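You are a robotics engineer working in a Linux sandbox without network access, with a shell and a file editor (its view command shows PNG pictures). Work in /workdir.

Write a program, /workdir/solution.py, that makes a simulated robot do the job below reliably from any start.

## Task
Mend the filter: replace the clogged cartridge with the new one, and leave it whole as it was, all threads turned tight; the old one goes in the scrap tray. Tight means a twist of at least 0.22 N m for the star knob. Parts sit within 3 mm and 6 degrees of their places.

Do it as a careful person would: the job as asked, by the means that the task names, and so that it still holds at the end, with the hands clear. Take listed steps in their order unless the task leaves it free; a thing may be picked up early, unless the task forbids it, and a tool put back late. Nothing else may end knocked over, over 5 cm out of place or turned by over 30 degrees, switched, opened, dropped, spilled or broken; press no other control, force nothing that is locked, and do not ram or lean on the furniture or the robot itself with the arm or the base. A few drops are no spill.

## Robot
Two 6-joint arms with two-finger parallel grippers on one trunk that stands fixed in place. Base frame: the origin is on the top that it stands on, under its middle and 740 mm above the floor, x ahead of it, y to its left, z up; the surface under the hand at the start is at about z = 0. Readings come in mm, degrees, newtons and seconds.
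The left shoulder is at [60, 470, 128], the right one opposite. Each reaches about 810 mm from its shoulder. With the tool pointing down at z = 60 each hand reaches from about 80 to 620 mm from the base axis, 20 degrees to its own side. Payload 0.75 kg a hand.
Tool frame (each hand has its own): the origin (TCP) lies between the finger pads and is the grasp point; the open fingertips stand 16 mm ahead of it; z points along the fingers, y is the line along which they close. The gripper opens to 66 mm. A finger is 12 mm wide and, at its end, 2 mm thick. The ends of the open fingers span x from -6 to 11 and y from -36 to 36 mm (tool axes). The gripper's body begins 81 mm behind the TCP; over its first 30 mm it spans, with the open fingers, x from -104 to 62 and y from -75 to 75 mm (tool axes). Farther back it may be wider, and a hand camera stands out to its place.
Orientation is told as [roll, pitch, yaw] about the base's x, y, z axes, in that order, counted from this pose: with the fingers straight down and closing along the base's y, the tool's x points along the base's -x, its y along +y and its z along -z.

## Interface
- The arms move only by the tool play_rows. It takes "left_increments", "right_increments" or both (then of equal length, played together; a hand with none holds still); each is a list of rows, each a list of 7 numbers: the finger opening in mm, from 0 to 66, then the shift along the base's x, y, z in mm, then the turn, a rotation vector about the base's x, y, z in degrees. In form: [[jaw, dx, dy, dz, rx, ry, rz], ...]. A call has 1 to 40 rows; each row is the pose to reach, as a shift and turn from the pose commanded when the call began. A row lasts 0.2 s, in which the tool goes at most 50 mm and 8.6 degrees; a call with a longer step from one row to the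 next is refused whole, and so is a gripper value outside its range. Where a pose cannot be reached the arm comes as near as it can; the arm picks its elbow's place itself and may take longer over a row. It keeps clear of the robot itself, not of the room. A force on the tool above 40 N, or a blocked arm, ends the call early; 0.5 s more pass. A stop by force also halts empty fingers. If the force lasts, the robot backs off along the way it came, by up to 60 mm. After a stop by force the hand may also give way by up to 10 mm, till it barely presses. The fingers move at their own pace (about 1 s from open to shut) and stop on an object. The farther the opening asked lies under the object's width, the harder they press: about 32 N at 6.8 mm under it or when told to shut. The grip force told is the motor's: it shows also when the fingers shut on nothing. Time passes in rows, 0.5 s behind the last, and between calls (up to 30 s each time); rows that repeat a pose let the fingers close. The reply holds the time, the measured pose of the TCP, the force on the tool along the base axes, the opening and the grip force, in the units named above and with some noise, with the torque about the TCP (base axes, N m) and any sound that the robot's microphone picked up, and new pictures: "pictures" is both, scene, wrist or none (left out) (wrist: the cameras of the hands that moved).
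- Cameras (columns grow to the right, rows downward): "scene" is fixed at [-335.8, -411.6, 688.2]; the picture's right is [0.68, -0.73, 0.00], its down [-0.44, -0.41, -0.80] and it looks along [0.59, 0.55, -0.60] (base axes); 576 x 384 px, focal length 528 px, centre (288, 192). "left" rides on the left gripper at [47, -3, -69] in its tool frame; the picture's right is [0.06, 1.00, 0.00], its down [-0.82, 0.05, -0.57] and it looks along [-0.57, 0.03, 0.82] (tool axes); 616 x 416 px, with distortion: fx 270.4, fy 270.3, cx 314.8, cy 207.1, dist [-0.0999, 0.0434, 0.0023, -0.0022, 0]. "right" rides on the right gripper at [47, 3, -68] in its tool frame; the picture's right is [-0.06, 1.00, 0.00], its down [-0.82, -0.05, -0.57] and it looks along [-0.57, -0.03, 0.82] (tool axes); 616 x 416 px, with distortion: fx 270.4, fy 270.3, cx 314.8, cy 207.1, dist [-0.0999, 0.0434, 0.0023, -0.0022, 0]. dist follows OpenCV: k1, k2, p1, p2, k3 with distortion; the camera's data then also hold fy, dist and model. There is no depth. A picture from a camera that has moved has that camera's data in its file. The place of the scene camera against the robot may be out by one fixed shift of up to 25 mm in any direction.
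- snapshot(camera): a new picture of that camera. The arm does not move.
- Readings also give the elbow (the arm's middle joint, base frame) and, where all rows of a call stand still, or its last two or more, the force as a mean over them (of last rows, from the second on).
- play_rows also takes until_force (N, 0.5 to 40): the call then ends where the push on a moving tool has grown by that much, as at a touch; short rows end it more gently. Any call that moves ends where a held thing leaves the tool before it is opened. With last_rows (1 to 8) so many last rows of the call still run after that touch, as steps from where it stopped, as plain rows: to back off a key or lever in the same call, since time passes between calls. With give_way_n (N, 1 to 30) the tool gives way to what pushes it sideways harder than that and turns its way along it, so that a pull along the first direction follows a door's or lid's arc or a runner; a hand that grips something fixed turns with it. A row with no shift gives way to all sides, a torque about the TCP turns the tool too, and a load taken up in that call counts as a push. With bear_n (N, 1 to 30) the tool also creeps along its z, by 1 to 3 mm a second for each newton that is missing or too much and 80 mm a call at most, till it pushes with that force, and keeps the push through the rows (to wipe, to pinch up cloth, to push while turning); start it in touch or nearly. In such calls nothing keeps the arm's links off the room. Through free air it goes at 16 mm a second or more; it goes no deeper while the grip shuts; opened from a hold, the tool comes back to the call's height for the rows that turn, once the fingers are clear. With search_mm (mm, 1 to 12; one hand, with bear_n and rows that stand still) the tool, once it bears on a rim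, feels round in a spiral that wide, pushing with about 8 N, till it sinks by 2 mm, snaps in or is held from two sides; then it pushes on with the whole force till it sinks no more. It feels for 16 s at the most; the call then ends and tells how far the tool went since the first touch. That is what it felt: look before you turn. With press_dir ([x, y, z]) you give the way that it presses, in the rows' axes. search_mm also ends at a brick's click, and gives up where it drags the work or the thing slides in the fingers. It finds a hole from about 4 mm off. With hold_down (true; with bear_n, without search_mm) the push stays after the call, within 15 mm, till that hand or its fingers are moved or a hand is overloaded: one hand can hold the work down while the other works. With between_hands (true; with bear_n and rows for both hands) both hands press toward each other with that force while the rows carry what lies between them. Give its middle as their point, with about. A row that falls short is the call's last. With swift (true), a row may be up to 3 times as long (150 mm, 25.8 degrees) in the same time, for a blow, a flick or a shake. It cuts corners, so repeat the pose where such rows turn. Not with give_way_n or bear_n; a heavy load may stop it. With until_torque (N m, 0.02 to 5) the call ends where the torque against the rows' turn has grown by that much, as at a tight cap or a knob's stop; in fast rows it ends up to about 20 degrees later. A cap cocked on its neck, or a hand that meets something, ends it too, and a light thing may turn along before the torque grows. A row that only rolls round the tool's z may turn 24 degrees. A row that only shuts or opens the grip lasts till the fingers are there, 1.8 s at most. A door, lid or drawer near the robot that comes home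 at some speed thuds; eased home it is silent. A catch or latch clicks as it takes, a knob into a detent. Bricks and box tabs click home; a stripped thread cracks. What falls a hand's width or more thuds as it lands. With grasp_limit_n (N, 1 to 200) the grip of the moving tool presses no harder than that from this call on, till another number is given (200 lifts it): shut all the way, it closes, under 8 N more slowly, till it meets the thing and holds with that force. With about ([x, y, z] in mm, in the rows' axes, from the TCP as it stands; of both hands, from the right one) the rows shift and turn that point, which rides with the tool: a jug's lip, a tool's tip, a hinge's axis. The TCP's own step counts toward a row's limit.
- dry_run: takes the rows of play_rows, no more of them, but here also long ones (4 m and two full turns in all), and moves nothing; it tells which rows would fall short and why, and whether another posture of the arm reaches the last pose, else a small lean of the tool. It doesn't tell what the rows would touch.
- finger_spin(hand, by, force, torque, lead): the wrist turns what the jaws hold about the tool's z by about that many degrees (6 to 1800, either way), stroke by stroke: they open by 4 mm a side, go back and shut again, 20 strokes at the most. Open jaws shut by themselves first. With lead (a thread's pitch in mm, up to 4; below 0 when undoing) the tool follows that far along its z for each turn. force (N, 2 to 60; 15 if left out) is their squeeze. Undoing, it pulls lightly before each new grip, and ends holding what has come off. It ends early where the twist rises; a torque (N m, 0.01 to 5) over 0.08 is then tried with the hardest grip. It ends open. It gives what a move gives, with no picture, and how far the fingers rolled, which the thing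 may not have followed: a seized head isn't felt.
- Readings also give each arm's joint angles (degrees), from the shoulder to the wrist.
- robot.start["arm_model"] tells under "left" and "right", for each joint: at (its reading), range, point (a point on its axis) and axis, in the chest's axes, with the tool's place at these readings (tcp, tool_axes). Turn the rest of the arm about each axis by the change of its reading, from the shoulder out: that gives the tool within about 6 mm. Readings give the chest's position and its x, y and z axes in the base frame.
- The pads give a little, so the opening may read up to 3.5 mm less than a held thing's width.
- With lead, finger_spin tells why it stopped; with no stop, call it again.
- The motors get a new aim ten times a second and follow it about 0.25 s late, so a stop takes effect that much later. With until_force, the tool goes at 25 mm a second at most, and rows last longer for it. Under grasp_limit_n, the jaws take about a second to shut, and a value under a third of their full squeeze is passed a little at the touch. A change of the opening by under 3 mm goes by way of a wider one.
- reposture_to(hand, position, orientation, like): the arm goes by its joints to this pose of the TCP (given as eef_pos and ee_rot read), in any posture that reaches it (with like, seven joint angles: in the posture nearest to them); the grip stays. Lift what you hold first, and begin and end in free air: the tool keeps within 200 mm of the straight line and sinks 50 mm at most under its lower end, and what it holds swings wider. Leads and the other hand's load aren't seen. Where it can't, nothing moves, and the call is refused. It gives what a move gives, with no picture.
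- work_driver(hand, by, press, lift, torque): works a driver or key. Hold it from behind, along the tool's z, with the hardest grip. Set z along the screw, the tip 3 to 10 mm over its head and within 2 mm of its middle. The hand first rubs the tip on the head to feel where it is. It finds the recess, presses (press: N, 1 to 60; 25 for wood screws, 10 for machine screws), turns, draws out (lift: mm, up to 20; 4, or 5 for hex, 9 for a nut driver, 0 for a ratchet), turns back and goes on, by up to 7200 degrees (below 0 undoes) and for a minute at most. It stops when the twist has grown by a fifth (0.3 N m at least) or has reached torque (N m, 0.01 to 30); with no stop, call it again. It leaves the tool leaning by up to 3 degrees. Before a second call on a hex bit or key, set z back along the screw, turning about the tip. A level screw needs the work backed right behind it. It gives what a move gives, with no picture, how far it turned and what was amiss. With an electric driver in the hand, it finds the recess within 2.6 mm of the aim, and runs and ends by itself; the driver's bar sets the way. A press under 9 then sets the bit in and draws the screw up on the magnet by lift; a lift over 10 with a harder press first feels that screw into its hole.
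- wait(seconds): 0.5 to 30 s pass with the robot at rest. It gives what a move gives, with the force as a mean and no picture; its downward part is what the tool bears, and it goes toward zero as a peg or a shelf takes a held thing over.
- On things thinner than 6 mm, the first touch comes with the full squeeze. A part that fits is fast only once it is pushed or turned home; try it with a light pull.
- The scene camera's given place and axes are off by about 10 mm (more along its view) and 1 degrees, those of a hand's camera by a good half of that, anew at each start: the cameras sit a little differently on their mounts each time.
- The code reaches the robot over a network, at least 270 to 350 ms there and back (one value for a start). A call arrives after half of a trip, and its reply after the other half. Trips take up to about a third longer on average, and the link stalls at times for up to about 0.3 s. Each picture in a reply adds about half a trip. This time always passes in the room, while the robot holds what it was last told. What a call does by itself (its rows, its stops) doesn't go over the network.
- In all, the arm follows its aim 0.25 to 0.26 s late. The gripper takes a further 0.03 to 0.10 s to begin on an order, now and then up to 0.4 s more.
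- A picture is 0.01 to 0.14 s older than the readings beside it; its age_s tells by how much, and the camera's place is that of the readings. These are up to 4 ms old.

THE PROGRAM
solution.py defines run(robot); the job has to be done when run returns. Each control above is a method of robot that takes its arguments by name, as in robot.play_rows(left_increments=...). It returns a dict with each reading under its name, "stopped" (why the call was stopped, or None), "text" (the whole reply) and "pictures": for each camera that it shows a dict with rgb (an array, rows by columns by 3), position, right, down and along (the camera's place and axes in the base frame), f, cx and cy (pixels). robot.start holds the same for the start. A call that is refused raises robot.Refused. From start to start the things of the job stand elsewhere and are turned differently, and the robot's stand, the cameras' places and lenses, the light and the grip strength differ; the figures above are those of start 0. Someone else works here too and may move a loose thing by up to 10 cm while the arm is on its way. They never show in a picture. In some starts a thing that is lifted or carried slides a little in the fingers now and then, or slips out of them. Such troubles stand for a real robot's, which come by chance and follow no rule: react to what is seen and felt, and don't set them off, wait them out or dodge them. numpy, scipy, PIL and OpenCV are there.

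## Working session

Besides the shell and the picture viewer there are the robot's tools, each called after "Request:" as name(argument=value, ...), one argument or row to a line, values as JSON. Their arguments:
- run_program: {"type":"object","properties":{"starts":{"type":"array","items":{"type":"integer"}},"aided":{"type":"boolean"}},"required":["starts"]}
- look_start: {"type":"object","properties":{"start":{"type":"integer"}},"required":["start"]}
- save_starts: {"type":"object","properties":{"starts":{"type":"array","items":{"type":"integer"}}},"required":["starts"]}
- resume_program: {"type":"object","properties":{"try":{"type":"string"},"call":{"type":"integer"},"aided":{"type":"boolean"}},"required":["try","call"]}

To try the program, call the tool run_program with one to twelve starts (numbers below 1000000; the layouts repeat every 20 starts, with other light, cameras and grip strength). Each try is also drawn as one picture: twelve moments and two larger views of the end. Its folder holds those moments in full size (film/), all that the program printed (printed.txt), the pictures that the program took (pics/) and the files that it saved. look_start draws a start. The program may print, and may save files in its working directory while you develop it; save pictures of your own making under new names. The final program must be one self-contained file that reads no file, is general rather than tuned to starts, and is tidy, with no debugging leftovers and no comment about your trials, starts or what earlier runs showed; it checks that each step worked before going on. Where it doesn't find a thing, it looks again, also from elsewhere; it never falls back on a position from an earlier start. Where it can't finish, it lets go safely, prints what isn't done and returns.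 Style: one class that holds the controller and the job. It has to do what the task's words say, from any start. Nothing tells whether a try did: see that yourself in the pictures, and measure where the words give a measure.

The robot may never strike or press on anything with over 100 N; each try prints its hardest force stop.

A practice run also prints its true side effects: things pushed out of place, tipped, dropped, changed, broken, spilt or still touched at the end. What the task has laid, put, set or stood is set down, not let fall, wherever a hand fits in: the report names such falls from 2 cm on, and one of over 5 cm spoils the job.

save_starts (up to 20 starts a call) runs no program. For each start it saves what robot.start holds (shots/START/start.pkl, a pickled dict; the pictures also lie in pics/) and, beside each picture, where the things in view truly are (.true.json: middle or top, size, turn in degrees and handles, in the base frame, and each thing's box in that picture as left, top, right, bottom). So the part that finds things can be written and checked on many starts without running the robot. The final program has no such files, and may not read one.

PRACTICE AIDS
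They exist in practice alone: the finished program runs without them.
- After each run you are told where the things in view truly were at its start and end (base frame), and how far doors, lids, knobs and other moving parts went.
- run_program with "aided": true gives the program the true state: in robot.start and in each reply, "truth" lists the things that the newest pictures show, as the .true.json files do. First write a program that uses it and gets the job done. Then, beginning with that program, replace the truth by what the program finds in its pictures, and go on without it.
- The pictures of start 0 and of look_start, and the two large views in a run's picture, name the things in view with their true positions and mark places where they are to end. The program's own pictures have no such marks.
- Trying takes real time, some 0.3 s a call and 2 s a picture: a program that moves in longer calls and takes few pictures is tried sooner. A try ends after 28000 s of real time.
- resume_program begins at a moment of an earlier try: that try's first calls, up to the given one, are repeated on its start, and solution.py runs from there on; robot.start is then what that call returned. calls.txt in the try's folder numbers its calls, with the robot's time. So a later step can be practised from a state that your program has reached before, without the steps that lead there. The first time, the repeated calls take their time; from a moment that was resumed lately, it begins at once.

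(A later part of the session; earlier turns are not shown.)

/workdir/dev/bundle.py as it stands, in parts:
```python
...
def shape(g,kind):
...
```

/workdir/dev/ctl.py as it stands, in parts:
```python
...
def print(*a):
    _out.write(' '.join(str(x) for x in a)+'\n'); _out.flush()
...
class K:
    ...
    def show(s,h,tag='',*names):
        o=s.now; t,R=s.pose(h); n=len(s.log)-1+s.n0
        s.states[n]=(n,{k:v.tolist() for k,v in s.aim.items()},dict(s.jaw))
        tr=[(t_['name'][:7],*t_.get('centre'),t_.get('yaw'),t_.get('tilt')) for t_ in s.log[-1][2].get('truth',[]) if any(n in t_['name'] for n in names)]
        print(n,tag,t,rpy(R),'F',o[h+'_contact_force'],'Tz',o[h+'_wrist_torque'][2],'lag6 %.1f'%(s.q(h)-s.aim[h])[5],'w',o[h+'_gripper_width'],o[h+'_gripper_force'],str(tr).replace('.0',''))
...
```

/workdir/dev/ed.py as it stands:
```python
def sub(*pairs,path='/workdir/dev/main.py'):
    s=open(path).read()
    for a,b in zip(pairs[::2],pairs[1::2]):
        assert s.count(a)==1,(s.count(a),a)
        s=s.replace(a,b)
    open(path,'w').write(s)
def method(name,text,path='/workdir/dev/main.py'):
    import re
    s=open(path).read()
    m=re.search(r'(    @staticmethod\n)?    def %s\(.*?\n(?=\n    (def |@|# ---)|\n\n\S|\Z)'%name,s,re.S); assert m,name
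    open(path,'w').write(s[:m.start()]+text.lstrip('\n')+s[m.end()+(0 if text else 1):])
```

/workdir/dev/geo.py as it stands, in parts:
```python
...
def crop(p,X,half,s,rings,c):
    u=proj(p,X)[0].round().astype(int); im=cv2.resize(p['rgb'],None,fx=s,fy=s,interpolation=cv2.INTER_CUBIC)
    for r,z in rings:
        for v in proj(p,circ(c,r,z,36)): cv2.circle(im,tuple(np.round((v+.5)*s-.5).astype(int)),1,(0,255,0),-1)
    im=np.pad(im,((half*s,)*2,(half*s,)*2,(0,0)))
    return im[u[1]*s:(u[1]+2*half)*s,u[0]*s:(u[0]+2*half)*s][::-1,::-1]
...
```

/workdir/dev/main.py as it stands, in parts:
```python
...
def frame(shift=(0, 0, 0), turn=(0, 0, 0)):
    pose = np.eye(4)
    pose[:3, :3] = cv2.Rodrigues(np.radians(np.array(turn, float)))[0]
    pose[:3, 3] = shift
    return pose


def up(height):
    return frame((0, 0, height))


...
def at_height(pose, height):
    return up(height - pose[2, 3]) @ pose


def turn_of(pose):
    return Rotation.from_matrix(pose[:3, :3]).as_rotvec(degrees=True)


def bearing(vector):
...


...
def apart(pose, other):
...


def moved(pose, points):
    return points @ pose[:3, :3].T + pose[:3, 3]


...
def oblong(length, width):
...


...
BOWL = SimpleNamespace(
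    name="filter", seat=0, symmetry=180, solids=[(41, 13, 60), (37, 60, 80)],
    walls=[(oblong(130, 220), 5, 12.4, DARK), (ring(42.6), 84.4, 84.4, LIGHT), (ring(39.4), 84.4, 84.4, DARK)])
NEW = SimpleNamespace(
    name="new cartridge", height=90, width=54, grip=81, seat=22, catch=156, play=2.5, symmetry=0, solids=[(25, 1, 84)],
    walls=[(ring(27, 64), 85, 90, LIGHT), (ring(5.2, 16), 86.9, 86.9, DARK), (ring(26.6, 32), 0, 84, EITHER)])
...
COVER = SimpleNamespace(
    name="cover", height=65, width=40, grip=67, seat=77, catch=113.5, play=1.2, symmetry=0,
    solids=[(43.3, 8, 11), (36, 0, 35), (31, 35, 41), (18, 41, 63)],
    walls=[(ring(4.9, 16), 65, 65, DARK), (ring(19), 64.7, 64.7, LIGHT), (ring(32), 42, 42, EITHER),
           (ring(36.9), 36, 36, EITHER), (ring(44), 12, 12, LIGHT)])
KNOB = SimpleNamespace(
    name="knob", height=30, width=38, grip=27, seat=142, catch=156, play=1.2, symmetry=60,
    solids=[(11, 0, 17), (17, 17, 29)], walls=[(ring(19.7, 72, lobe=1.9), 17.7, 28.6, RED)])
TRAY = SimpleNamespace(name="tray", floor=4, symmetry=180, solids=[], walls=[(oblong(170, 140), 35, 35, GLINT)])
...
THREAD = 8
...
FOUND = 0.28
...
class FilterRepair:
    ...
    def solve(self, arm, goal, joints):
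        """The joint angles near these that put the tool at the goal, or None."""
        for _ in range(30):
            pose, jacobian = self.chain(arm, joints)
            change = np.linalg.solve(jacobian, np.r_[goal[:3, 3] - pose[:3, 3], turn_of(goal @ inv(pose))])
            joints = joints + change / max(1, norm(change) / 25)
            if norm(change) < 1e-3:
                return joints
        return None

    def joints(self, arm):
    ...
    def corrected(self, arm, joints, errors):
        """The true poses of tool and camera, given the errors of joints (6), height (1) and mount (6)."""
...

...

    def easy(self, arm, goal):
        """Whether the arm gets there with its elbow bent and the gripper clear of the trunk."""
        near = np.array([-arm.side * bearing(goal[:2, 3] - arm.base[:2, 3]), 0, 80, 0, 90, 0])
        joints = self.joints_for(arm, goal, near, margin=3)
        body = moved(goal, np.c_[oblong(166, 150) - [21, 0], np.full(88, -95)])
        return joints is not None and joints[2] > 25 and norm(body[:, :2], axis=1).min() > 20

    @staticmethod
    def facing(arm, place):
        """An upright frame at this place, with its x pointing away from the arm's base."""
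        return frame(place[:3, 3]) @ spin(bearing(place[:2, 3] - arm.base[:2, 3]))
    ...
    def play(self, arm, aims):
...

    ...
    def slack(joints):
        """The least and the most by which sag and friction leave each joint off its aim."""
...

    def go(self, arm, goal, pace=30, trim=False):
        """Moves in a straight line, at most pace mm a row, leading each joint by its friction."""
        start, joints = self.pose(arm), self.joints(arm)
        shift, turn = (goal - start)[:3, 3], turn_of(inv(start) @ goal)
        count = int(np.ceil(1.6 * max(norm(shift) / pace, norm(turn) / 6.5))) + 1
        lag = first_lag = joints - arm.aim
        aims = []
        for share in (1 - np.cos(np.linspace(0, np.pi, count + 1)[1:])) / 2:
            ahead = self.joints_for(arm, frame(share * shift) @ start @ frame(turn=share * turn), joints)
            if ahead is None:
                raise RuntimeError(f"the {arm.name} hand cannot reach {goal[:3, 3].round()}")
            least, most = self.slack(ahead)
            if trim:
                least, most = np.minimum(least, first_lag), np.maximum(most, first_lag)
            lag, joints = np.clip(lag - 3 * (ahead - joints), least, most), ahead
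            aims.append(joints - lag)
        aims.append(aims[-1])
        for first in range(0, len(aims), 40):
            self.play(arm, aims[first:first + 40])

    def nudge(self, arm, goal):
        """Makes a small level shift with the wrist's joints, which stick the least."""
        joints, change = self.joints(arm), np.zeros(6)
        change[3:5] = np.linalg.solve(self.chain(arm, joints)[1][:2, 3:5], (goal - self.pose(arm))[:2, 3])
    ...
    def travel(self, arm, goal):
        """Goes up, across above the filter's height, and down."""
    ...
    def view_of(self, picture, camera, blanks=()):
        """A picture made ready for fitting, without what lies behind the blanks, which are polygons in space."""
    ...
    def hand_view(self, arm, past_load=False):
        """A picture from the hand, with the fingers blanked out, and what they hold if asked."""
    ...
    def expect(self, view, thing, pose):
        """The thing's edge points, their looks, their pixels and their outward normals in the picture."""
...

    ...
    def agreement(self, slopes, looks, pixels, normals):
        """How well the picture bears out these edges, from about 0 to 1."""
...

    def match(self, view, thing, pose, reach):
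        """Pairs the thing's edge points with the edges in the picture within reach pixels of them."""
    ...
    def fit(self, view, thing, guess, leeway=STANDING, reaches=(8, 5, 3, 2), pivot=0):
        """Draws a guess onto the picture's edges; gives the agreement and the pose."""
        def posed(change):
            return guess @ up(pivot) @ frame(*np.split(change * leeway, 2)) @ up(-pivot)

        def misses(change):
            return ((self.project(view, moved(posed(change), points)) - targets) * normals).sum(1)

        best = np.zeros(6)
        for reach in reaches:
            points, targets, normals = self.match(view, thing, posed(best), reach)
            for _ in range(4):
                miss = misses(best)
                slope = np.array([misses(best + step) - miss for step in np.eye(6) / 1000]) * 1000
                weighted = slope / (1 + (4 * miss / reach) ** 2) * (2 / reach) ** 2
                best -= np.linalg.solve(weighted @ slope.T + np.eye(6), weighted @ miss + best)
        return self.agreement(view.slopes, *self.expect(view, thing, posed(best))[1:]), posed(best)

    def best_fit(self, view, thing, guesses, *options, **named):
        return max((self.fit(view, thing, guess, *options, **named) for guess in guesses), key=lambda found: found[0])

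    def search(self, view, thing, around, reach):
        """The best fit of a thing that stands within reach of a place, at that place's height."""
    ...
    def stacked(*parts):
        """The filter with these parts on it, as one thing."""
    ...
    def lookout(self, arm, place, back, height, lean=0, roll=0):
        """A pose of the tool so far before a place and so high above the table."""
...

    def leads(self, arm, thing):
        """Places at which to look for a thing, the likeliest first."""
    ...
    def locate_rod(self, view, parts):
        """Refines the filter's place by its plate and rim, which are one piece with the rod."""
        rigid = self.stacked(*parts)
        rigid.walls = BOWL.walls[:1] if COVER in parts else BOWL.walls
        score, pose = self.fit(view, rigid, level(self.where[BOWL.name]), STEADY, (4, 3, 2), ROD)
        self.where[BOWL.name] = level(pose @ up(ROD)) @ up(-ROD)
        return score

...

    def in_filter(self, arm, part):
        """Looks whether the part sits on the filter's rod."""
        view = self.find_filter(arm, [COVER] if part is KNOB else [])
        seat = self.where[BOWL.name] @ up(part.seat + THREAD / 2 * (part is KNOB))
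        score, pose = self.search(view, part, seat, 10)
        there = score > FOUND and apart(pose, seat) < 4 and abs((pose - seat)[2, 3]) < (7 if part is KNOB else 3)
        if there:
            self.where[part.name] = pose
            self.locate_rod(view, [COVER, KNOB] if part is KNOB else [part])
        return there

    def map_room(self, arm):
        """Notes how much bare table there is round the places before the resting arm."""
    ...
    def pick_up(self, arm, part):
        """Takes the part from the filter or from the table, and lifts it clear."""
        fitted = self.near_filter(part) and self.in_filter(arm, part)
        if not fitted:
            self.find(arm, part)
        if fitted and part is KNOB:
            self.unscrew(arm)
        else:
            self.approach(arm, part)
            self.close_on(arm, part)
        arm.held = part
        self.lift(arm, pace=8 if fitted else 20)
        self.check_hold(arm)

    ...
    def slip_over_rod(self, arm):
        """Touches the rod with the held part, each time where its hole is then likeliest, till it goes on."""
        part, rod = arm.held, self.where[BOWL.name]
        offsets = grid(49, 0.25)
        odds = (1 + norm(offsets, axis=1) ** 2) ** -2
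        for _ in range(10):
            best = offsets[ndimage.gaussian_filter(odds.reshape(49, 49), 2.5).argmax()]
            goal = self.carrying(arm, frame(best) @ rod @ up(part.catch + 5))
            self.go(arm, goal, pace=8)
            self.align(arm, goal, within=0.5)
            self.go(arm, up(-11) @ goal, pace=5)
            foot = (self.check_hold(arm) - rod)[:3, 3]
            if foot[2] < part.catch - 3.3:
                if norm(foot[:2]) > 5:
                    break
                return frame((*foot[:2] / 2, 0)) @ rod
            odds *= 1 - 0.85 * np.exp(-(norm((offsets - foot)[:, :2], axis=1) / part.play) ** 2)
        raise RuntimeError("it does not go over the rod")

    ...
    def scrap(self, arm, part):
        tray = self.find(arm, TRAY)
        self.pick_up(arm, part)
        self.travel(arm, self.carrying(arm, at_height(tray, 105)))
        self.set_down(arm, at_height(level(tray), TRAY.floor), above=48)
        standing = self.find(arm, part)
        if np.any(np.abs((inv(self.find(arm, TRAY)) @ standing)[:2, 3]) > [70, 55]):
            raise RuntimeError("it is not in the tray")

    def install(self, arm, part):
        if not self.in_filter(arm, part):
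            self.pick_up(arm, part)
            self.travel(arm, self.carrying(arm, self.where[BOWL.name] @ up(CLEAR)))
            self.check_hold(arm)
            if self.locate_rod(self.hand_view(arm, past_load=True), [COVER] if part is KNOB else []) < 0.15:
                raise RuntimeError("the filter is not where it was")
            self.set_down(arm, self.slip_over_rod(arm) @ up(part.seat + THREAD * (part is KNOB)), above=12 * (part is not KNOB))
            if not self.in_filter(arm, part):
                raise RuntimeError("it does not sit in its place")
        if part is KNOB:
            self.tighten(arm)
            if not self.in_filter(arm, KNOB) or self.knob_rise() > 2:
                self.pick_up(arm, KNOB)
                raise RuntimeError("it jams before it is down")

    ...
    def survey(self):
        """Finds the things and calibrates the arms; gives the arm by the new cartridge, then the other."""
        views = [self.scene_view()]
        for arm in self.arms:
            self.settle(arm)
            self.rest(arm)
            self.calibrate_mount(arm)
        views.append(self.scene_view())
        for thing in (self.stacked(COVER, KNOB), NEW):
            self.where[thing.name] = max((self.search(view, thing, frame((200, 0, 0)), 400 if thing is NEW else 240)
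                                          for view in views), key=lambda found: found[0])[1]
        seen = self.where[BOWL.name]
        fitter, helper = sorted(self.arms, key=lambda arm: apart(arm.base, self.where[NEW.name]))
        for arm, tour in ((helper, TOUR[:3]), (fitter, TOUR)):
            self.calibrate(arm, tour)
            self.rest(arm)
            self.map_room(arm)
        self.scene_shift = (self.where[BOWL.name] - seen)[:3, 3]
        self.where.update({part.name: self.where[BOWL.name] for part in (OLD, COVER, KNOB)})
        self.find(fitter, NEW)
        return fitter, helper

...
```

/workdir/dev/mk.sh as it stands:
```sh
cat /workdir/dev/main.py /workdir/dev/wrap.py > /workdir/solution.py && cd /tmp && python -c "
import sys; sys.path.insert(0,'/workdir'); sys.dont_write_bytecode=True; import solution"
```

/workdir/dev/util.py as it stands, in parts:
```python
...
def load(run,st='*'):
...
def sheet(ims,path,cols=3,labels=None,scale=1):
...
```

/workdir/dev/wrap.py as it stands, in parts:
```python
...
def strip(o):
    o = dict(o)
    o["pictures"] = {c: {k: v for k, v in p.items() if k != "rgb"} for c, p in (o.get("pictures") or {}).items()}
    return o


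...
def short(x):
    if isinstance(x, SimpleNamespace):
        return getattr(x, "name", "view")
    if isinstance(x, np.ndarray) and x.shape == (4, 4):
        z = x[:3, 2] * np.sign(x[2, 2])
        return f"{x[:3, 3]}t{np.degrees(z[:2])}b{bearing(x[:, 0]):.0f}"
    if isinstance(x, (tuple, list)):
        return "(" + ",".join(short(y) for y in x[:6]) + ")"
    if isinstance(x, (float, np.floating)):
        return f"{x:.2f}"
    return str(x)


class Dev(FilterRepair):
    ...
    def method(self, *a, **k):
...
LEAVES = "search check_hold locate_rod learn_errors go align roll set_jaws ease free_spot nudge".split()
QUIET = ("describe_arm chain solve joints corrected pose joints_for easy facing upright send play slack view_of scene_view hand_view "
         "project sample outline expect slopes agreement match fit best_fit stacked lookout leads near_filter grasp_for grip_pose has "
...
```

```bash
cd /workdir/dev; cat > ov.py <<'E'
import sys,glob,pickle,importlib
from main import *
from util import sheet
from PIL import Image
np.set_printoptions(precision=1,suppress=True,linewidth=200)
class Run:
    def __init__(s,run,st='*'):
        s.d=glob.glob(f'/workdir/runs/{run:03d}_start{st}')[0]; D=pickle.load(open(s.d+'/dev.pkl','rb'))
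        s.log,s.fits,s.states=D['log'],D['fits'],D['states']
        s.j=FilterRepair(SimpleNamespace(start=s.log[0][2]))
    def pic(s,n):
        c,p=list(s.log[n][2]['pictures'].items())[0]; p=dict(p); p['rgb']=np.array(Image.open(f'{s.d}/pics/{n:03d}_{c}.png').convert('RGB')); return p
    def view(s,meta):
        if isinstance(meta,int): meta=[f[1] for f in s.fits if f[1][0]==meta][-1]
        p=s.pic(meta[0]); v=s.j.view_of(p,*meta[1:]); v.rgb=p['rgb']; return v
    def at(s,n): return [f for f in s.fits if f[1][0]==n]
COL=[(255,255,0),(0,255,255),(0,255,0),(255,0,255),(255,128,0)]
def overlay(j,v,items,sc=1,crop=None,gamma=0.8):
    im=(255*(v.rgb/255.)**gamma).astype(np.uint8); im[v.clear==0]=im[v.clear==0]*0.7+np.array([0,0,70])
    im=cv2.resize(im,None,fx=sc,fy=sc,interpolation=cv2.INTER_CUBIC)
    for th,pose in items:
        _,looks,px,_=j.expect(v,th,pose)
        for l,u in zip(looks,px): cv2.circle(im,tuple(np.round(((u+.5)*sc-.5)*16).astype(int)),int(12*sc**.5),COL[l],-1,cv2.LINE_AA,4)
    if crop: im=im[crop[1]*sc:crop[3]*sc,crop[0]*sc:crop[2]*sc]
    return np.ascontiguousarray(im[::-1,::-1] if v.rgb.shape[0]==416 else im)
if __name__=='__main__':
    ims=[];L=[]
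    for spec in sys.argv[1:]:
        run,st,ns=spec.split(':'); R=Run(int(run),st)
        for n in map(int,ns.split(',')):
            F=R.at(n)
            if F: ims.append(overlay(R.j,R.view(n),[(f[2][0],f[4][1]) for f in F])); L.append(f'{st}#{n} '+' '.join(f'{f[2][0].name[:5]} {f[4][0]:.2f}' for f in F))
            else:
                im=R.pic(n)['rgb']; ims.append(np.ascontiguousarray(im[::-1,::-1] if im.shape[0]==416 else im)); L.append(f'{st}#{n}')
    sheet(ims,'/tmp/a.png',min(len(ims),2 if len(ims)==4 else 3),L)
E
python ov.py 12:0:43,44,109,35; python -c "
from ov import *
R=Run(12); print(R.j.arms[1].limits)"
```

```text
[[-175.  175.]
 [-104.   70.]
 [   2.  178.]
 [-175.  175.]
 [-105.  126.]
 [-175.  175.]]Traceback (most recent call last):
  File "/workdir/dev/ov.py", line 32, in <module>
    if F: ims.append(overlay(R.j,R.view(n),[(f[2][0],f[4][1]) for f in F])); L.append(f'{st}#{n} '+' '.join(f'{f[2][0].name[:5]} {f[4][0]:.2f}' for f in F))
                                 ~~~~~~^^^
  File "/workdir/dev/ov.py", line 15, in view
    p=s.pic(meta[0]); v=s.j.view_of(p,*meta[1:]); v.rgb=p['rgb']; return v
  File "/workdir/dev/ov.py", line 12, in pic
    c,p=list(s.log[n][2]['pictures'].items())[0]; p=dict(p); p['rgb']=np.array(Image.open(f'{s.d}/pics/{n:03d}_{c}.png').convert('RGB')); return p
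                                                                               ~~~~~~~~~~^^^^^^^^^^^^^^^^^^^^^^^^^^^^^^^
    fp = builtins.open(filename, "rb")
FileNotFoundError: [Errno 2] No such file or directory: '/workdir/runs/012_start0/pics/043_right.png'
```

View /tmp/a.png

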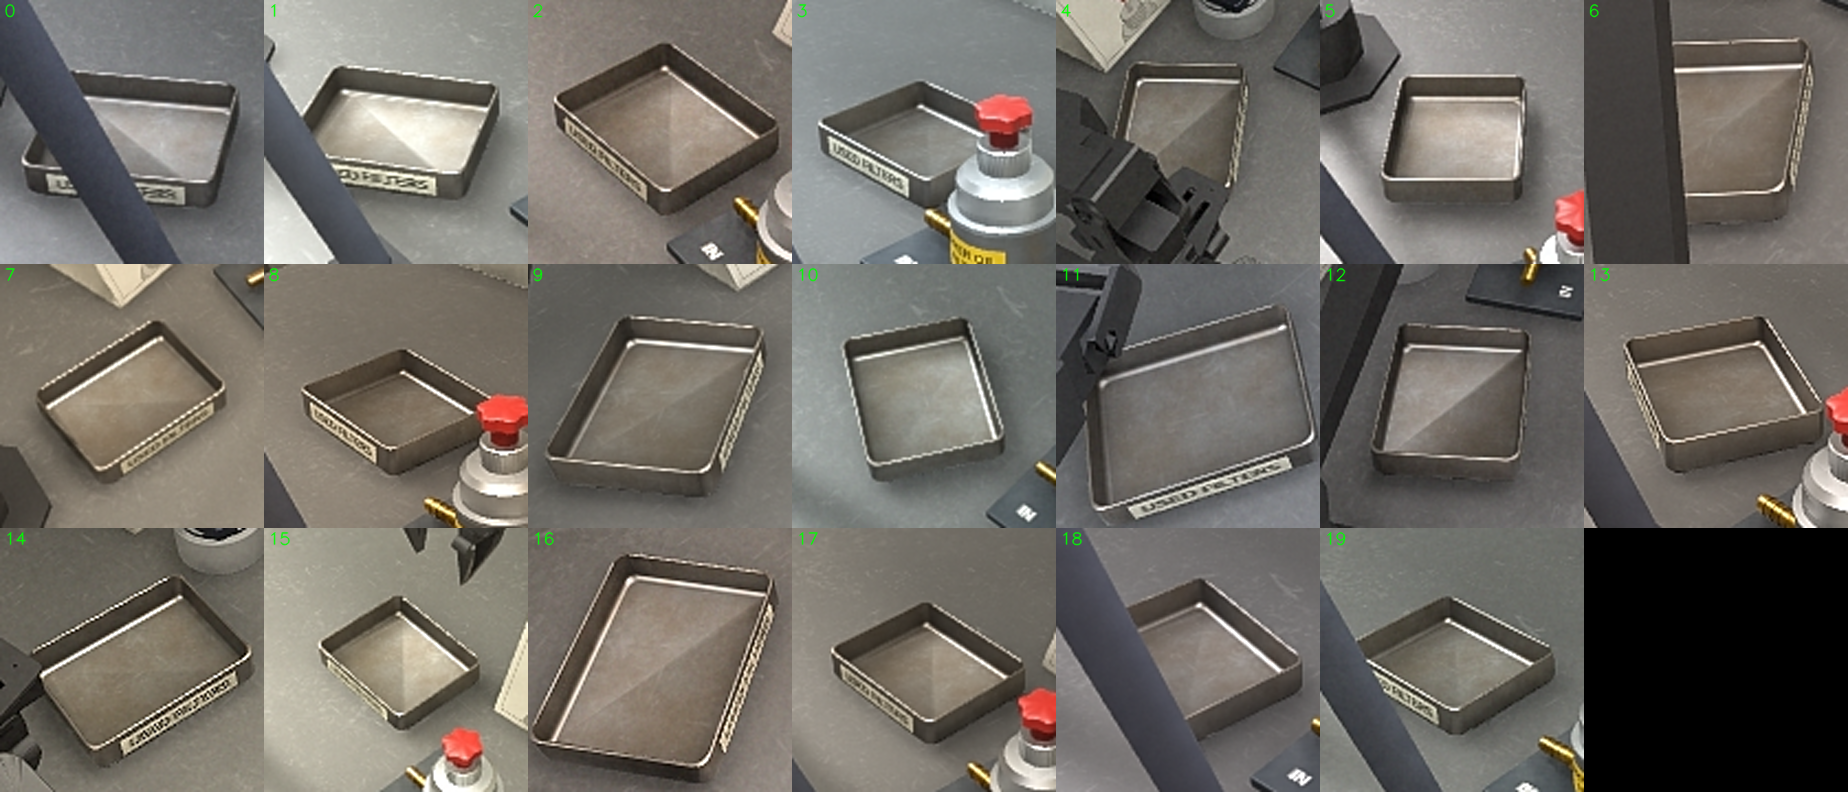

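```bash
cd /workdir/dev; ls ../runs/012_start0/pics | grep png | tr '\n' ' '; python - <<'E'
from ed import *
sub('''{k: v for k, v in p.items() if k != "rgb"}''','''{**p, "rgb": cv2.imencode(".png", p["rgb"])[1]}''',
 '''    if isinstance(x, SimpleNamespace):
''','''    if callable(x):
        return "fn"
    if isinstance(x, SimpleNamespace):
''',path='wrap.py')
sub('''p['rgb']=np.array(Image.open(f'{s.d}/pics/{n:03d}_{c}.png').convert('RGB'))''','''p['rgb']=cv2.imdecode(p['rgb'],1)''',path='ov.py')
method('go','''
    def go(self, arm, goal, pace=30, trim=False):
        """Moves in a straight line, at most pace mm a row, leading each joint by its friction."""
        def on_the_way(share):
            pose = self.corrected(arm, first + share * (last - first), arm.errors)[0]
            pose[:3, 3] = (start + share * (goal - start))[:3, 3]
            return pose

        start, first, last = self.pose(arm), self.joints(arm), self.joints_for(arm, goal)
        turn = 2 * norm(turn_of(inv(start) @ on_the_way(0.5)))
        count = int(np.ceil(1.6 * max(norm((goal - start)[:3, 3]) / pace, turn / 6))) + 1
        joints, lag, aims = first, first - arm.aim, []
        for share in (1 - np.cos(np.linspace(0, np.pi, count + 1)[1:])) / 2:
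            ahead = self.joints_for(arm, on_the_way(share), joints)
            least, most = self.slack(ahead)
            if trim:
                least, most = np.minimum(least, first - arm.aim), np.maximum(most, first - arm.aim)
            lag, joints = np.clip(lag - 3 * (ahead - joints), least, most), ahead
            aims.append(joints - lag)
        aims.append(aims[-1])
        for row in range(0, len(aims), 40):
            self.play(arm, aims[row:row + 40])
''')
method('joints_for','''
    def joints_for(self, arm, goal, near=None):
        """The readings at which the tool is truly at the goal."""
        if near is None:
            near = np.array([-arm.side * bearing(goal[:2, 3] - arm.base[:2, 3]), 0, 80, 0, 90, 0])
        joints = self.solve(arm, up(-arm.errors[6]) @ goal, near + arm.errors[:6]) - arm.errors[:6]
        if np.any((joints < arm.limits[:, 0]) | (joints > arm.limits[:, 1])):
            raise RuntimeError(f"a joint of the {arm.name} arm would be at its end")
        return joints
''')
method('easy','''
    def easy(self, arm, goal):
        """Whether the arm gets there with some way to spare and the gripper clear of the trunk."""
        try:
            joints = self.joints_for(arm, goal)
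        except RuntimeError:
            return False
        body = moved(goal, np.c_[oblong(166, 150) - [21, 0], np.full(88, -95)])
        return np.abs(arm.limits.T - joints).min() > 3 and joints[2] > 25 and norm(body[:, :2], axis=1).min() > 20
''')
sub('''                return joints
        return None
''','''                return joints
        raise RuntimeError(f"the {arm.name} hand cannot reach {goal[:3, 3].round()}")
''','that put the tool at the goal, or None.','that put the tool at the goal.')
E
sh mk.sh
```

```text
000_left.png 000_right.png 000_scene.png 001_scene.png 005_left.png 009_right.png 010_scene.png 013_left.png 016_left.png 019_left.png 024_left.png 027_right.png 031_right.png 033_right.png 038_right.png 042_right.png 045_right.png 049_right.png 051_right.png 054_right.png 058_right.png 059_right.png 062_right.png 064_right.png 071_right.png 079_right.png 085_right.png 091_right.png 097_right.png 104_right.png 111_right.png 118_right.png 124_right.png 130_right.png 136_right.png 137_scene.png 140_scene.png 143_scene.png 146_scene.png 149_scene.png 152_scene.png 159_scene.png 
```

Request:
run_program(
  starts=[0,4],
  aided=true,
)

```text
start 0: the program ran to its end; ended at 382 s after 165 calls; force stops 0; side effects: none; picture: runs/013_start0/film.png
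truly, at the start (base frame, mm): new cartridge middle [225.0, -269.0, 45.0], turned -105.0 degrees; filter cover middle [240.0, -50.0, 110.0], turned -90.0 degrees; star knob middle [240.0, -50.0, 157.0], turned -90.0 degrees; filter scrap top [150.0, 224.0, 4.0], turned -55.0 degrees; oil filter bowl middle [240.0, -50.0, 78.0], turned -90.0 degrees; scrap tray middle [150.0, 224.0, 18.0], turned -55.0 degrees; oil filter leaflet middle [535.0, -46.0, 133.0], turned -102.0 degrees
truly, at the end (base frame, mm): new cartridge middle [225.0, -269.0, 45.0], turned -105.0 degrees; filter cover middle [240.0, -50.0, 110.0], turned -90.0 degrees; star knob middle [336.0, -558.0, 15.0], turned -168.0 degrees; filter scrap top [150.0, 224.0, 4.0], turned -55.0 degrees; scrap tray middle [150.0, 224.0, 18.0], turned -55.0 degrees
Done: take off the knob
Stopped: the filter is not to be found. Not done: take off the cover, put the clogged cartridge in the tray, fit the new cartridge, refit the cover, tighten the knob.
clock 381.6 calls 166 cpu 49

start 4: the program ran to its end; ended at 225 s after 83 calls; force stops 0; side effects: none; picture: runs/013_start4/film.png
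truly, at the start (base frame, mm): new cartridge middle [169.0, 330.0, 45.0], turned -138.0 degrees; filter cover middle [160.0, 50.0, 110.0], turned 90.0 degrees; star knob middle [160.0, 50.0, 157.0], turned 90.0 degrees; filter scrap top [55.0, -192.0, 4.0], turned 117.0 degrees; oil filter bowl middle [160.0, 50.0, 78.0], turned 90.0 degrees
truly, at the end (base frame, mm): new cartridge middle [169.0, 330.0, 45.0], turned -138.0 degrees; filter cover middle [160.0, 50.0, 110.0], turned 90.0 degrees; star knob middle [160.0, 50.0, 157.0], turned 90.0 degrees; filter scrap top [55.0, -192.0, 4.0], turned 117.0 degrees
Stopped: the filter is not to be found. Not done: take off the knob, take off the cover, put the clogged cartridge in the tray, fit the new cartridge, refit the cover, tighten the knob.
clock 224.9 calls 84 cpu 53
```

```bash
cd /workdir/dev; cat > show.sh <<'E'
# show.sh run start from to [exclude-pattern]
f=$(ls -d /workdir/runs/$(printf %03d $1)_start$2)/out.txt
sed 's/  */ /g; s/\[ /[/g; s/ \]/]/g; s/t\[-\?0\. -\?0\.\]//g; s/^# /#/' $f | awk -v a=$3 -v b=$4 '{n=substr($1,2)+0; if($1 ~ /^#/) c=n; if(c>=a && c<=b) print}' | grep -Ev "${5:-XXXX}" | cut -c1-230
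E
sh show.sh 13 0 108 130; sh show.sh 13 4 0 52 'go\('
```

```text
#108 242s roll(right,240) -> [225.9 -40.8 175.8]t[0.2 -0.2]b-2 F[2.3 2.3 -0.1] Tz 0.00 w 36.9
#109 243s go(right,[225.9 -40.8 180.8]t[0.2 -0.2]b-2) -> [226.3 -39.6 184.]t[0.1 -0.5]b-2 F[-1.7 -1.3 -3.5] Tz 0.03 w 36.9
#109 243s lift(right)
#110 245s go(right,[226.3 -39.6 193.8]t[0.1 -0.5]b-2,8) -> [226.1 -38.5 194.3]t[-0.1 -0.7]b-1 F[0.2 0.1 -3.4] Tz 0.03 w 36.9
#111 245s check_hold(right) -> [224.6 -38.1 168.2]t[0.6 -0.8]b178 TRUE [240. -48. 184.] sc 0.64 hold [-1.6 -0. 26.1]t[-0.7 -0.1]b-180 F[0.2 0.1 -3.4]
#112 245s search(new cartridge,[216.7 -259.4 0.]t[-0.1 0.2]b4,125) -> (0.66,[210.3 -258.4 -1.2]t[-0.1 0.]b-2) TRUE [225. -269. 45.]
#112 245s free_spot(right) -> [334. -546. 0.]b0
#114 259s go(right,[332.8 -545.7 194.2]t[0.6 -0.3]b164) -> [334.8 -545.3 195.6]t[0.2 -0.5]b165 F[-2.8 0.3 -2.1] Tz -0.01 w 36.9
#115 261s go(right,[332.8 -545.7 131.2]t[0.6 -0.3]b164) -> [332.8 -546.9 130.5]t[0.5 -0.2]b164 F[0.2 0.4 1.5] Tz -0.05 w 36.9
#115 261s set_down(right,[334. -546. 0.]b0)
#116 265s go(right,[332.8 -545.7 46.2]t[0.6 -0.3]b164) -> [332.8 -545.7 46.4]t[0.4 -0.4]b165 F[1.4 0.5 2.] Tz 0.01 w 36.9
#117 265s check_hold(right) -> [333.5 -545.7 19.6]t[1.7 -0.6]b-15 TRUE [335. -558. 33.] sc 0.62 hold [-0.9 0. 26.8]t[1.4 -0.1]b-180 F[1.4 0.5 2.]
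#118 267s go(right,[332.5 -545.7 42.7]t[-1.3 0.3]b164) -> [332.3 -545.6 41.6]t[-1.2 0.3]b165 F[4.5 -0.8 -0.4] Tz 0.00 w 36.9
#119 269s go(right,[332.5 -545.7 35.7]t[-1.3 0.3]b164) -> [332.6 -545.4 35.8]t[-1.4 0.2]b164 F[0.4 0.5 1.6] Tz 0.03 w 36.9
#120 271s go(right,[332.5 -545.7 28.7]t[-1.3 0.3]b164) -> [332.5 -546.5 28.4]t[-1.4 0.4]b164 F[1.5 -1.2 1.6] Tz -0.03 w 36.9
#121 272s go(right,[332.5 -545.7 23.7]t[-1.3 0.3]b164) -> [333.3 -546.5 27.8]t[-1.7 0.3]b164 F[-4.2 -0.5 17.4] Tz -0.03 w 36.9
#121 272s let_go(right,knob)
#122 274s ease(right) -> [333.4 -546.5 28.1]t[-1.7 0.3]b164 F[0. -0.9 2.3] Tz -0.01 w 36.9
#123 275s set_jaws(right,58) -> [333.6 -545.8 28.]t[-1.7 0.4]b164 F[1.1 -0.2 -1.1] Tz -0.01 w 58.0
#124 277s go(right,[333.6 -545.8 68.]t[-1.7 0.4]b164) -> [334.4 -546.2 68.3]t[-1.5 0.2]b164 F[0.3 0.2 -3.5] Tz 0.02 w 58.0
#125 278s set_jaws(right,66) -> [334.7 -546.3 68.7]t[-1.6 0.2]b164 F[1.2 -0.2 -1.9] Tz 0.06 w 66.0
#125 278s rest(left)
#126 280s go(left,[280. 470. 290.]b180) -> [280.1 470.2 290.9]t[-0.2 0.1]b180 F[-2.8 -0.2 -3.7] Tz 0.03 w 66.0
#126 280s persist(fn,right,cover)
#126 280s park(right,cover)
#126 280s pick_up(right,cover)
#126 280s in_filter(right,cover)
#126 280s find_filter(right,())
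#126 280s find(right,filter)
#127 283s go(right,[334.9 -546.7 205.]t[-1.7 0.2]b164) -> [335.5 -547. 205.7]t[-1.7 0.6]b164 F[1.2 -1.1 -3.1] Tz 0.02 w 66.0
#128 290s go(right,[221.6 -50.2 205.]b-111) -> [221.2 -49.6 205.1]t[0.2 -0.2]b-111 F[-2.4 -6.6 -3.] Tz 0.02 w 66.0
#129 290s search(filter,[225.2 -40.8 0.]b2,120) -> (0.26,[225.1 -41. 0.3]t[0.1 -0.3]b2) TRUE [240. -50. 78.]
#130 290s search(filter,[190. -260. 0.]b0,400) -> (0.35,[428.2 -418.7 0.]b107) TRUE [240. -50. 78.]
#0 0s survey()
#1 0s settle(left)
#2 2s rest(left)
#3 5s calibrate_mount(left)
#4 5s settle(right)
#5 7s rest(right)
#6 9s calibrate_mount(right)
#8 9s search(filter,[200. 0. 0.]b0,240) -> (0.45,[125.4 51.5 3.7]t[0.2 -0.2]b0)
#8 9s search(filter,[200. 0. 0.]b0,240) -> (0.43,[125.4 51.6 3.8]t[0.2 -0.2]b-180)
#8 9s search(new cartridge,[200. 0. 0.]b0,400) -> (0.64,[126.1 340.2 -1.3]t[0.3 0.2]b-0) TRUE [169. 330. 45.]
#8 9s search(new cartridge,[200. 0. 0.]b0,400) -> (0.62,[127.8 338.8 0.1]t[-0. 0.1]b0) TRUE [169. 330. 45.]
#8 9s calibrate(right,((100,230,0,0),(170,300,0,0),(140,165,15,0)))
#10 24s search(knob,[125.8 51.1 145.7]t[0.2 -0.2]b0,100) -> (0.72,[160.7 49.1 139.9]t[0.1 0.2]b59) TRUE [160. 50. 157.]
#10 24s learn_errors(right) -> [0.]
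#13 30s search(knob,[158.6 49.2 142.]b-1,100) -> (0.72,[159.5 50.7 141.2]t[-0. 0.1]b-1) TRUE [160. 50. 157.]
#13 30s learn_errors(right) -> [0.7 0.7]
#15 34s search(knob,[157.8 48. 142.]b-0,100) -> (0.64,[159.4 48.4 141.7]t[-0.1 -0.2]b-0) TRUE [160. 50. 157.]
#15 34s learn_errors(right) -> [1.3 0.7 0.9]
#15 34s rest(right)
#17 44s map_room(right)
#18 44s calibrate(left,((100,230,0,0),(170,300,0,0),(140,165,15,0),(10,205,0,80),(10,205,0,-80),(0,205,0,0)))
#20 50s search(knob,[159. 48.3 142.]b-0,100) -> (0.70,[169.9 68.7 132.2]t[0.1 -0.3]b-1) TRUE [160. 50. 157.]
#20 50s learn_errors(left) -> [0.1]
#23 56s search(knob,[166.7 50.1 142.]b-0,100) -> (0.73,[166. 48.2 140.4]b59) TRUE [160. 50. 157.]
#23 56s learn_errors(left) -> [0.8 0.8]
#25 60s search(knob,[168.1 50.1 142.]b0,100) -> (0.64,[171. 50.7 142.8]t[-0.2 0.3]b-1) TRUE [160. 50. 157.]
#25 60s learn_errors(left) -> [1.7 1.4 2.7]
#28 69s search(knob,[169.9 52. 142.]b-0,100) -> (0.79,[171.4 50.4 143.4]b0) TRUE [160. 50. 157.]
#28 69s learn_errors(left) -> [2.7 2.5 4.3 2.4]
#31 82s search(knob,[170.9 49.1 142.]b0,100) -> (0.83,[170.1 49.1 142.3]t[-0.1 -0.]b0) TRUE [160. 50. 157.]
#31 82s learn_errors(left) -> [2.4 2.9 5.1 1.8 2.]
#33 89s search(knob,[170. 48.9 142.]b-0,100) -> (0.79,[169.9 48.7 142.]b-0) TRUE [160. 50. 157.]
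#33 89s learn_errors(left) -> [2.3 2.9 5.2 1.7 2. 1.6]
#33 89s rest(left)
#35 98s map_room(left)
#36 98s find(left,new cartridge)
#38 104s search(new cartridge,[126.1 340.2 0.]t[0.3 0.2]b-0,120) -> (0.60,[181.2 328.1 0.6]t[0.2 -0.3]b-1) TRUE [169. 330. 45.]
#40 107s search(new cartridge,[181.2 328.1 0.]t[0.2 -0.3]b-1,120) -> (0.70,[180.8 327.5 0.4]t[0.2 -0.3]b-1) TRUE [169. 330. 45.]
#40 107s rest(right)
#41 109s persist(fn,left,knob)
#41 109s park(left,knob)
#41 109s pick_up(left,knob)
#41 109s in_filter(left,knob)
#41 109s find_filter(left,(cover))
#41 109s find(left,filter)
#43 114s search(filter,[169.9 48.9 0.]b-0,120) -> (0.28,[170.4 49.2 0.2]t[-0.1 -0.2]b-0) TRUE [160. 50. 78.]
#44 114s search(filter,[190. 260. 0.]b0,400) -> (0.25,[170.8 47.7 1.9]t[0.2 -0.3]b0) TRUE [160. 50. 78.]
#47 129s search(filter,[190.2 112.9 0.]b-70,200) -> (0.45,[169.7 48.7 -0.3]t[-0.1 0.]b-0) TRUE [160. 50. 78.]
#49 134s search(filter,[169.7 48.7 0.]t[-0.1 0.]b-0,120) -> (0.27,[170. 49.3 0.2]t[-0.1 -0.2]b-0) TRUE [160. 50. 78.]
#52 140s search(filter,[238.1 -18.6 0.]b-70,200) -> (0.44,[169.7 49.2 1.]t[-0.1 -0.2]b-0) TRUE [160. 50. 78.]
```

```bash
cd /workdir/dev; python ov.py 13:0:43,129,111,35 13:4:43,47
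```

```text
Traceback (most recent call last):
  File "/workdir/dev/ov.py", line 34, in <module>
    im=R.pic(n)['rgb']; ims.append(np.ascontiguousarray(im[::-1,::-1] if im.shape[0]==416 else im)); L.append(f'{st}#{n}')
       ~~~~~^^^
  File "/workdir/dev/ov.py", line 12, in pic
    c,p=list(s.log[n][2]['pictures'].items())[0]; p=dict(p); p['rgb']=cv2.imdecode(p['rgb'],1); return p
        ~~~~~~~~~~~~~~~~~~~~~~~~~~~~~~~~~~~~~^^^
IndexError: list index out of range
```

View /tmp/a.png

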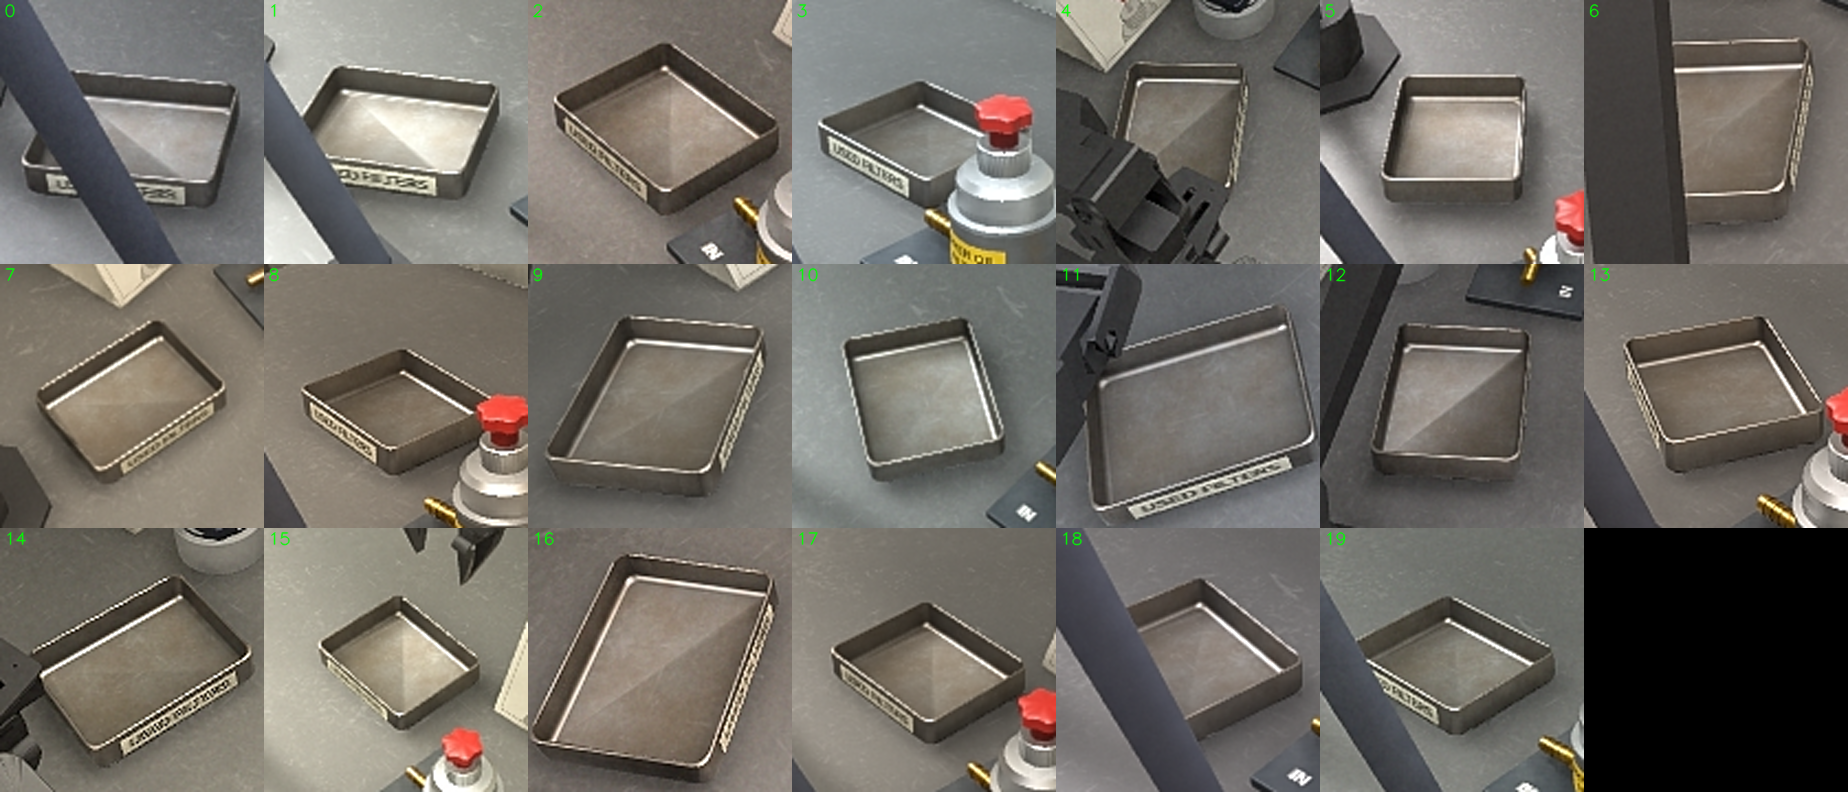

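```bash
cd /workdir/dev; rm /tmp/a.png; sed -i "s/^            F=R.at(n)/            while not R.log[n][2]['pictures']: n+=1\n            F=R.at(n)/; s/^    ims=\[\];L=\[\]/    ims=[];L=[]; import os; os.system('rm -f \/tmp\/a.png')/" ov.py; python ov.py 13:0:43,129,111,35 13:4:43,47
```

```text
(no output)
```

View /tmp/a.png

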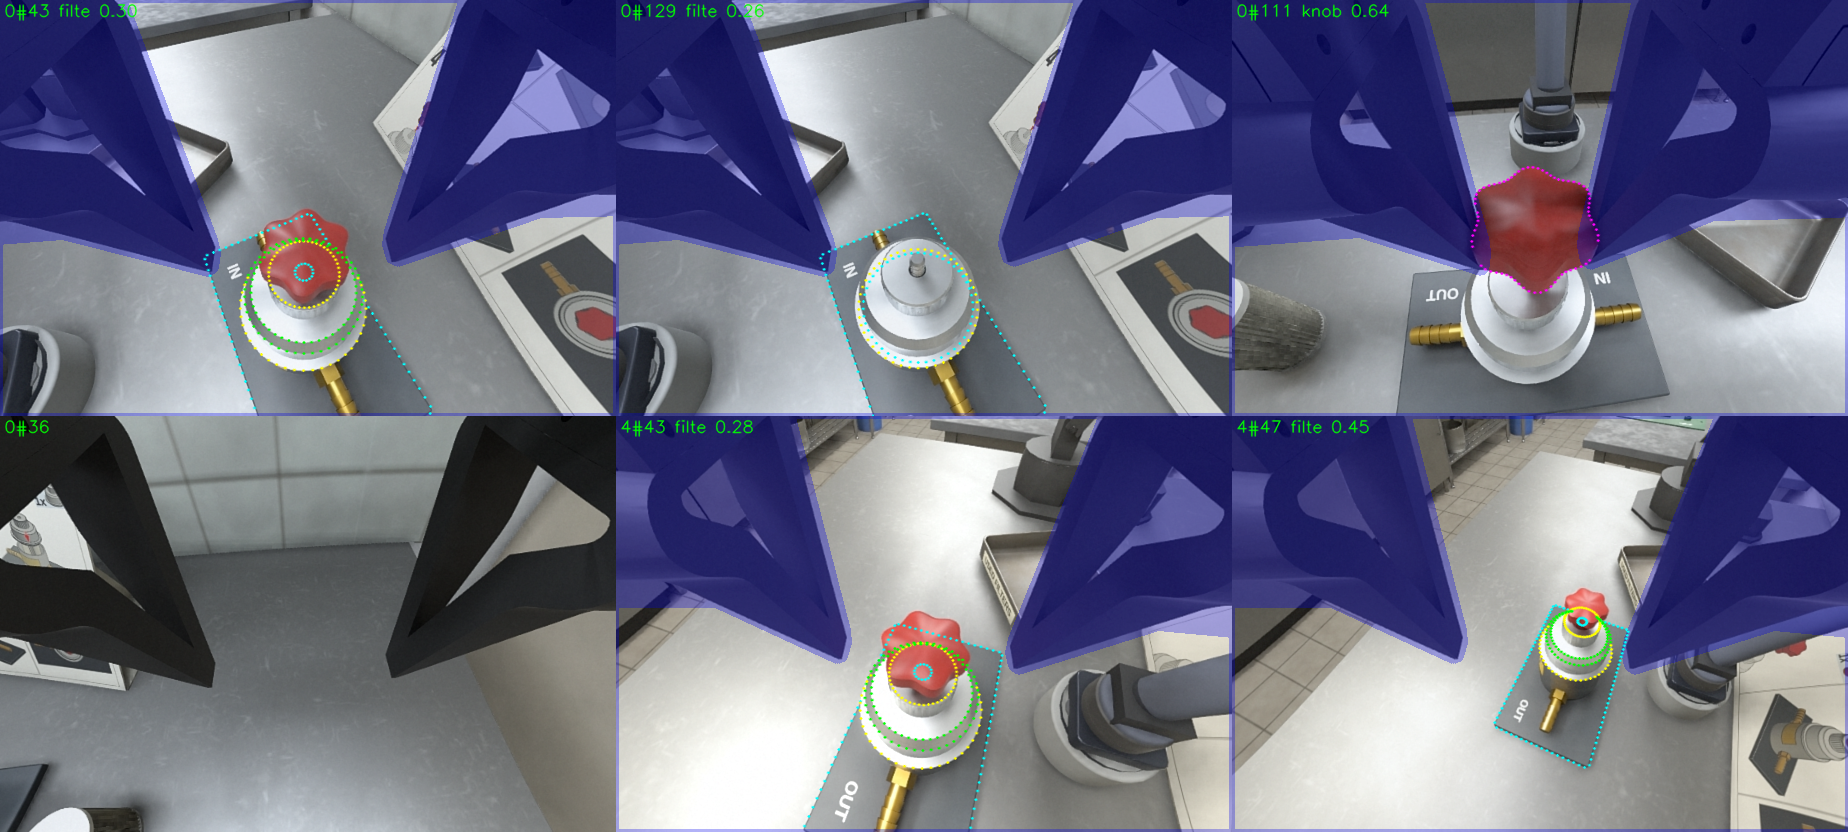

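```bash
cd /workdir/dev; python - <<'E'
from ed import *
method('find','''
    def find(self, arm, thing, *variants):
        """Looks for a thing on the table till it shows where it was just seen."""
        back, height = (60, 300) if thing is TRAY else (20, 205) if thing.name == BOWL.name else (45, 205)
        for count, place in enumerate(self.leads(arm, thing)):
            for look in range(3):
                afar = count > 0 and look == 0
                self.travel(arm, self.lookout(arm, place, *((60, 300) if afar else (back, height))))
                view = self.hand_view(arm)
                score, pose = best(self.search(view, each, at_height(place, 0), 200 if afar else 120)
                                   for each in (thing, *variants))
                if score < FOUND:
                    break
                self.where[thing.name] = pose
                if apart(pose, place) < 12 and not afar:
                    return view
                place = pose
        raise LookupError(f"the {thing.name} is not to be found")
''')
method('find_filter','')
method('in_filter','''
    def in_filter(self, arm, part):
        """Looks whether the part sits on the filter's rod."""
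        view = self.find(arm, self.stacked(*part.over, part), self.stacked(*part.over))
        seat = self.where[BOWL.name] @ up(part.seat + THREAD / 2 * (part is KNOB))
        score, pose = self.search(view, part, seat, 10)
        there = score > FOUND and apart(pose, seat) < 4 and abs((pose - seat)[2, 3]) < (7 if part is KNOB else 3)
        if there:
            self.where[part.name] = pose
        self.locate_rod(view, part.over + [part] * there)
        return there
''')
sub('''def moved(pose, points):''','''def best(finds):
    return max(finds, key=lambda find: find[0])


def moved(pose, points):''',
'''return max((self.fit(view, thing, guess, *options, **named) for guess in guesses), key=lambda found: found[0])''',
'''return best(self.fit(view, thing, guess, *options, **named) for guess in guesses)''',
'''max((self.search(view, thing, frame((200, 0, 0)), 400 if thing is NEW else 240)
                                          for view in views), key=lambda found: found[0])[1]''',
'''best(self.search(view, thing, frame((200, 0, 0)), 400 if thing is NEW else 240)
                                          for view in views)[1]''',
'''        best = np.zeros(6)
        for reach in reaches:
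            points, targets, normals = self.match(view, thing, posed(best), reach)
            for _ in range(4):
                miss = misses(best)
                slope = np.array([misses(best + step) - miss for step in np.eye(6) / 1000]) * 1000
                weighted = slope / (1 + (4 * miss / reach) ** 2) * (2 / reach) ** 2
                best -= np.linalg.solve(weighted @ slope.T + np.eye(6), weighted @ miss + best)
        return self.agreement(view.slopes, *self.expect(view, thing, posed(best))[1:]), posed(best)''',
'''        drawn = np.zeros(6)
        for reach in reaches:
            points, targets, normals = self.match(view, thing, posed(drawn), reach)
            for _ in range(4):
                miss = misses(drawn)
                slope = np.array([misses(drawn + step) - miss for step in np.eye(6) / 1000]) * 1000
                weighted = slope / (1 + (4 * miss / reach) ** 2) * (2 / reach) ** 2
                drawn -= np.linalg.solve(weighted @ slope.T + np.eye(6), weighted @ miss + drawn)
        return float(self.agreement(view.slopes, *self.expect(view, thing, posed(drawn))[1:])), posed(drawn)''',
'''            best = offsets[ndimage''','''            likeliest = offsets[ndimage''','frame(best) @ rod','frame(likeliest) @ rod',
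'''play=2.5, symmetry=0, solids=[(25, 1, 84)],''','''play=2.5, symmetry=0, over=[],
    solids=[(25, 1, 84)],''','''play=1.2, symmetry=0,
''','''play=1.2, symmetry=0, over=[NEW],
''','''play=1.2, symmetry=60,
''','''play=1.2, symmetry=60, over=[COVER],
''','past_load=True), [COVER] if part is KNOB else []) < 0.15','past_load=True), part.over) < 0.0',
'''[part] * there''','''[part] * bool(there)''',
'''BOWL.walls[:1] if COVER in parts else BOWL.walls''','''BOWL.walls''',
'''        tray = self.find(arm, TRAY)
''','''        self.find(arm, TRAY)
        tray = self.where[TRAY.name]
''','''        standing = self.find(arm, part)
        if np.any(np.abs((inv(self.find(arm, TRAY)) @ standing)[:2, 3]) > [70, 55]):''','''        self.find(arm, part)
        self.find(arm, TRAY)
        if np.any(np.abs((inv(self.where[TRAY.name]) @ self.where[part.name])[:2, 3]) > [70, 55]):''')
E
sh mk.sh
```

```text
(no output)
```

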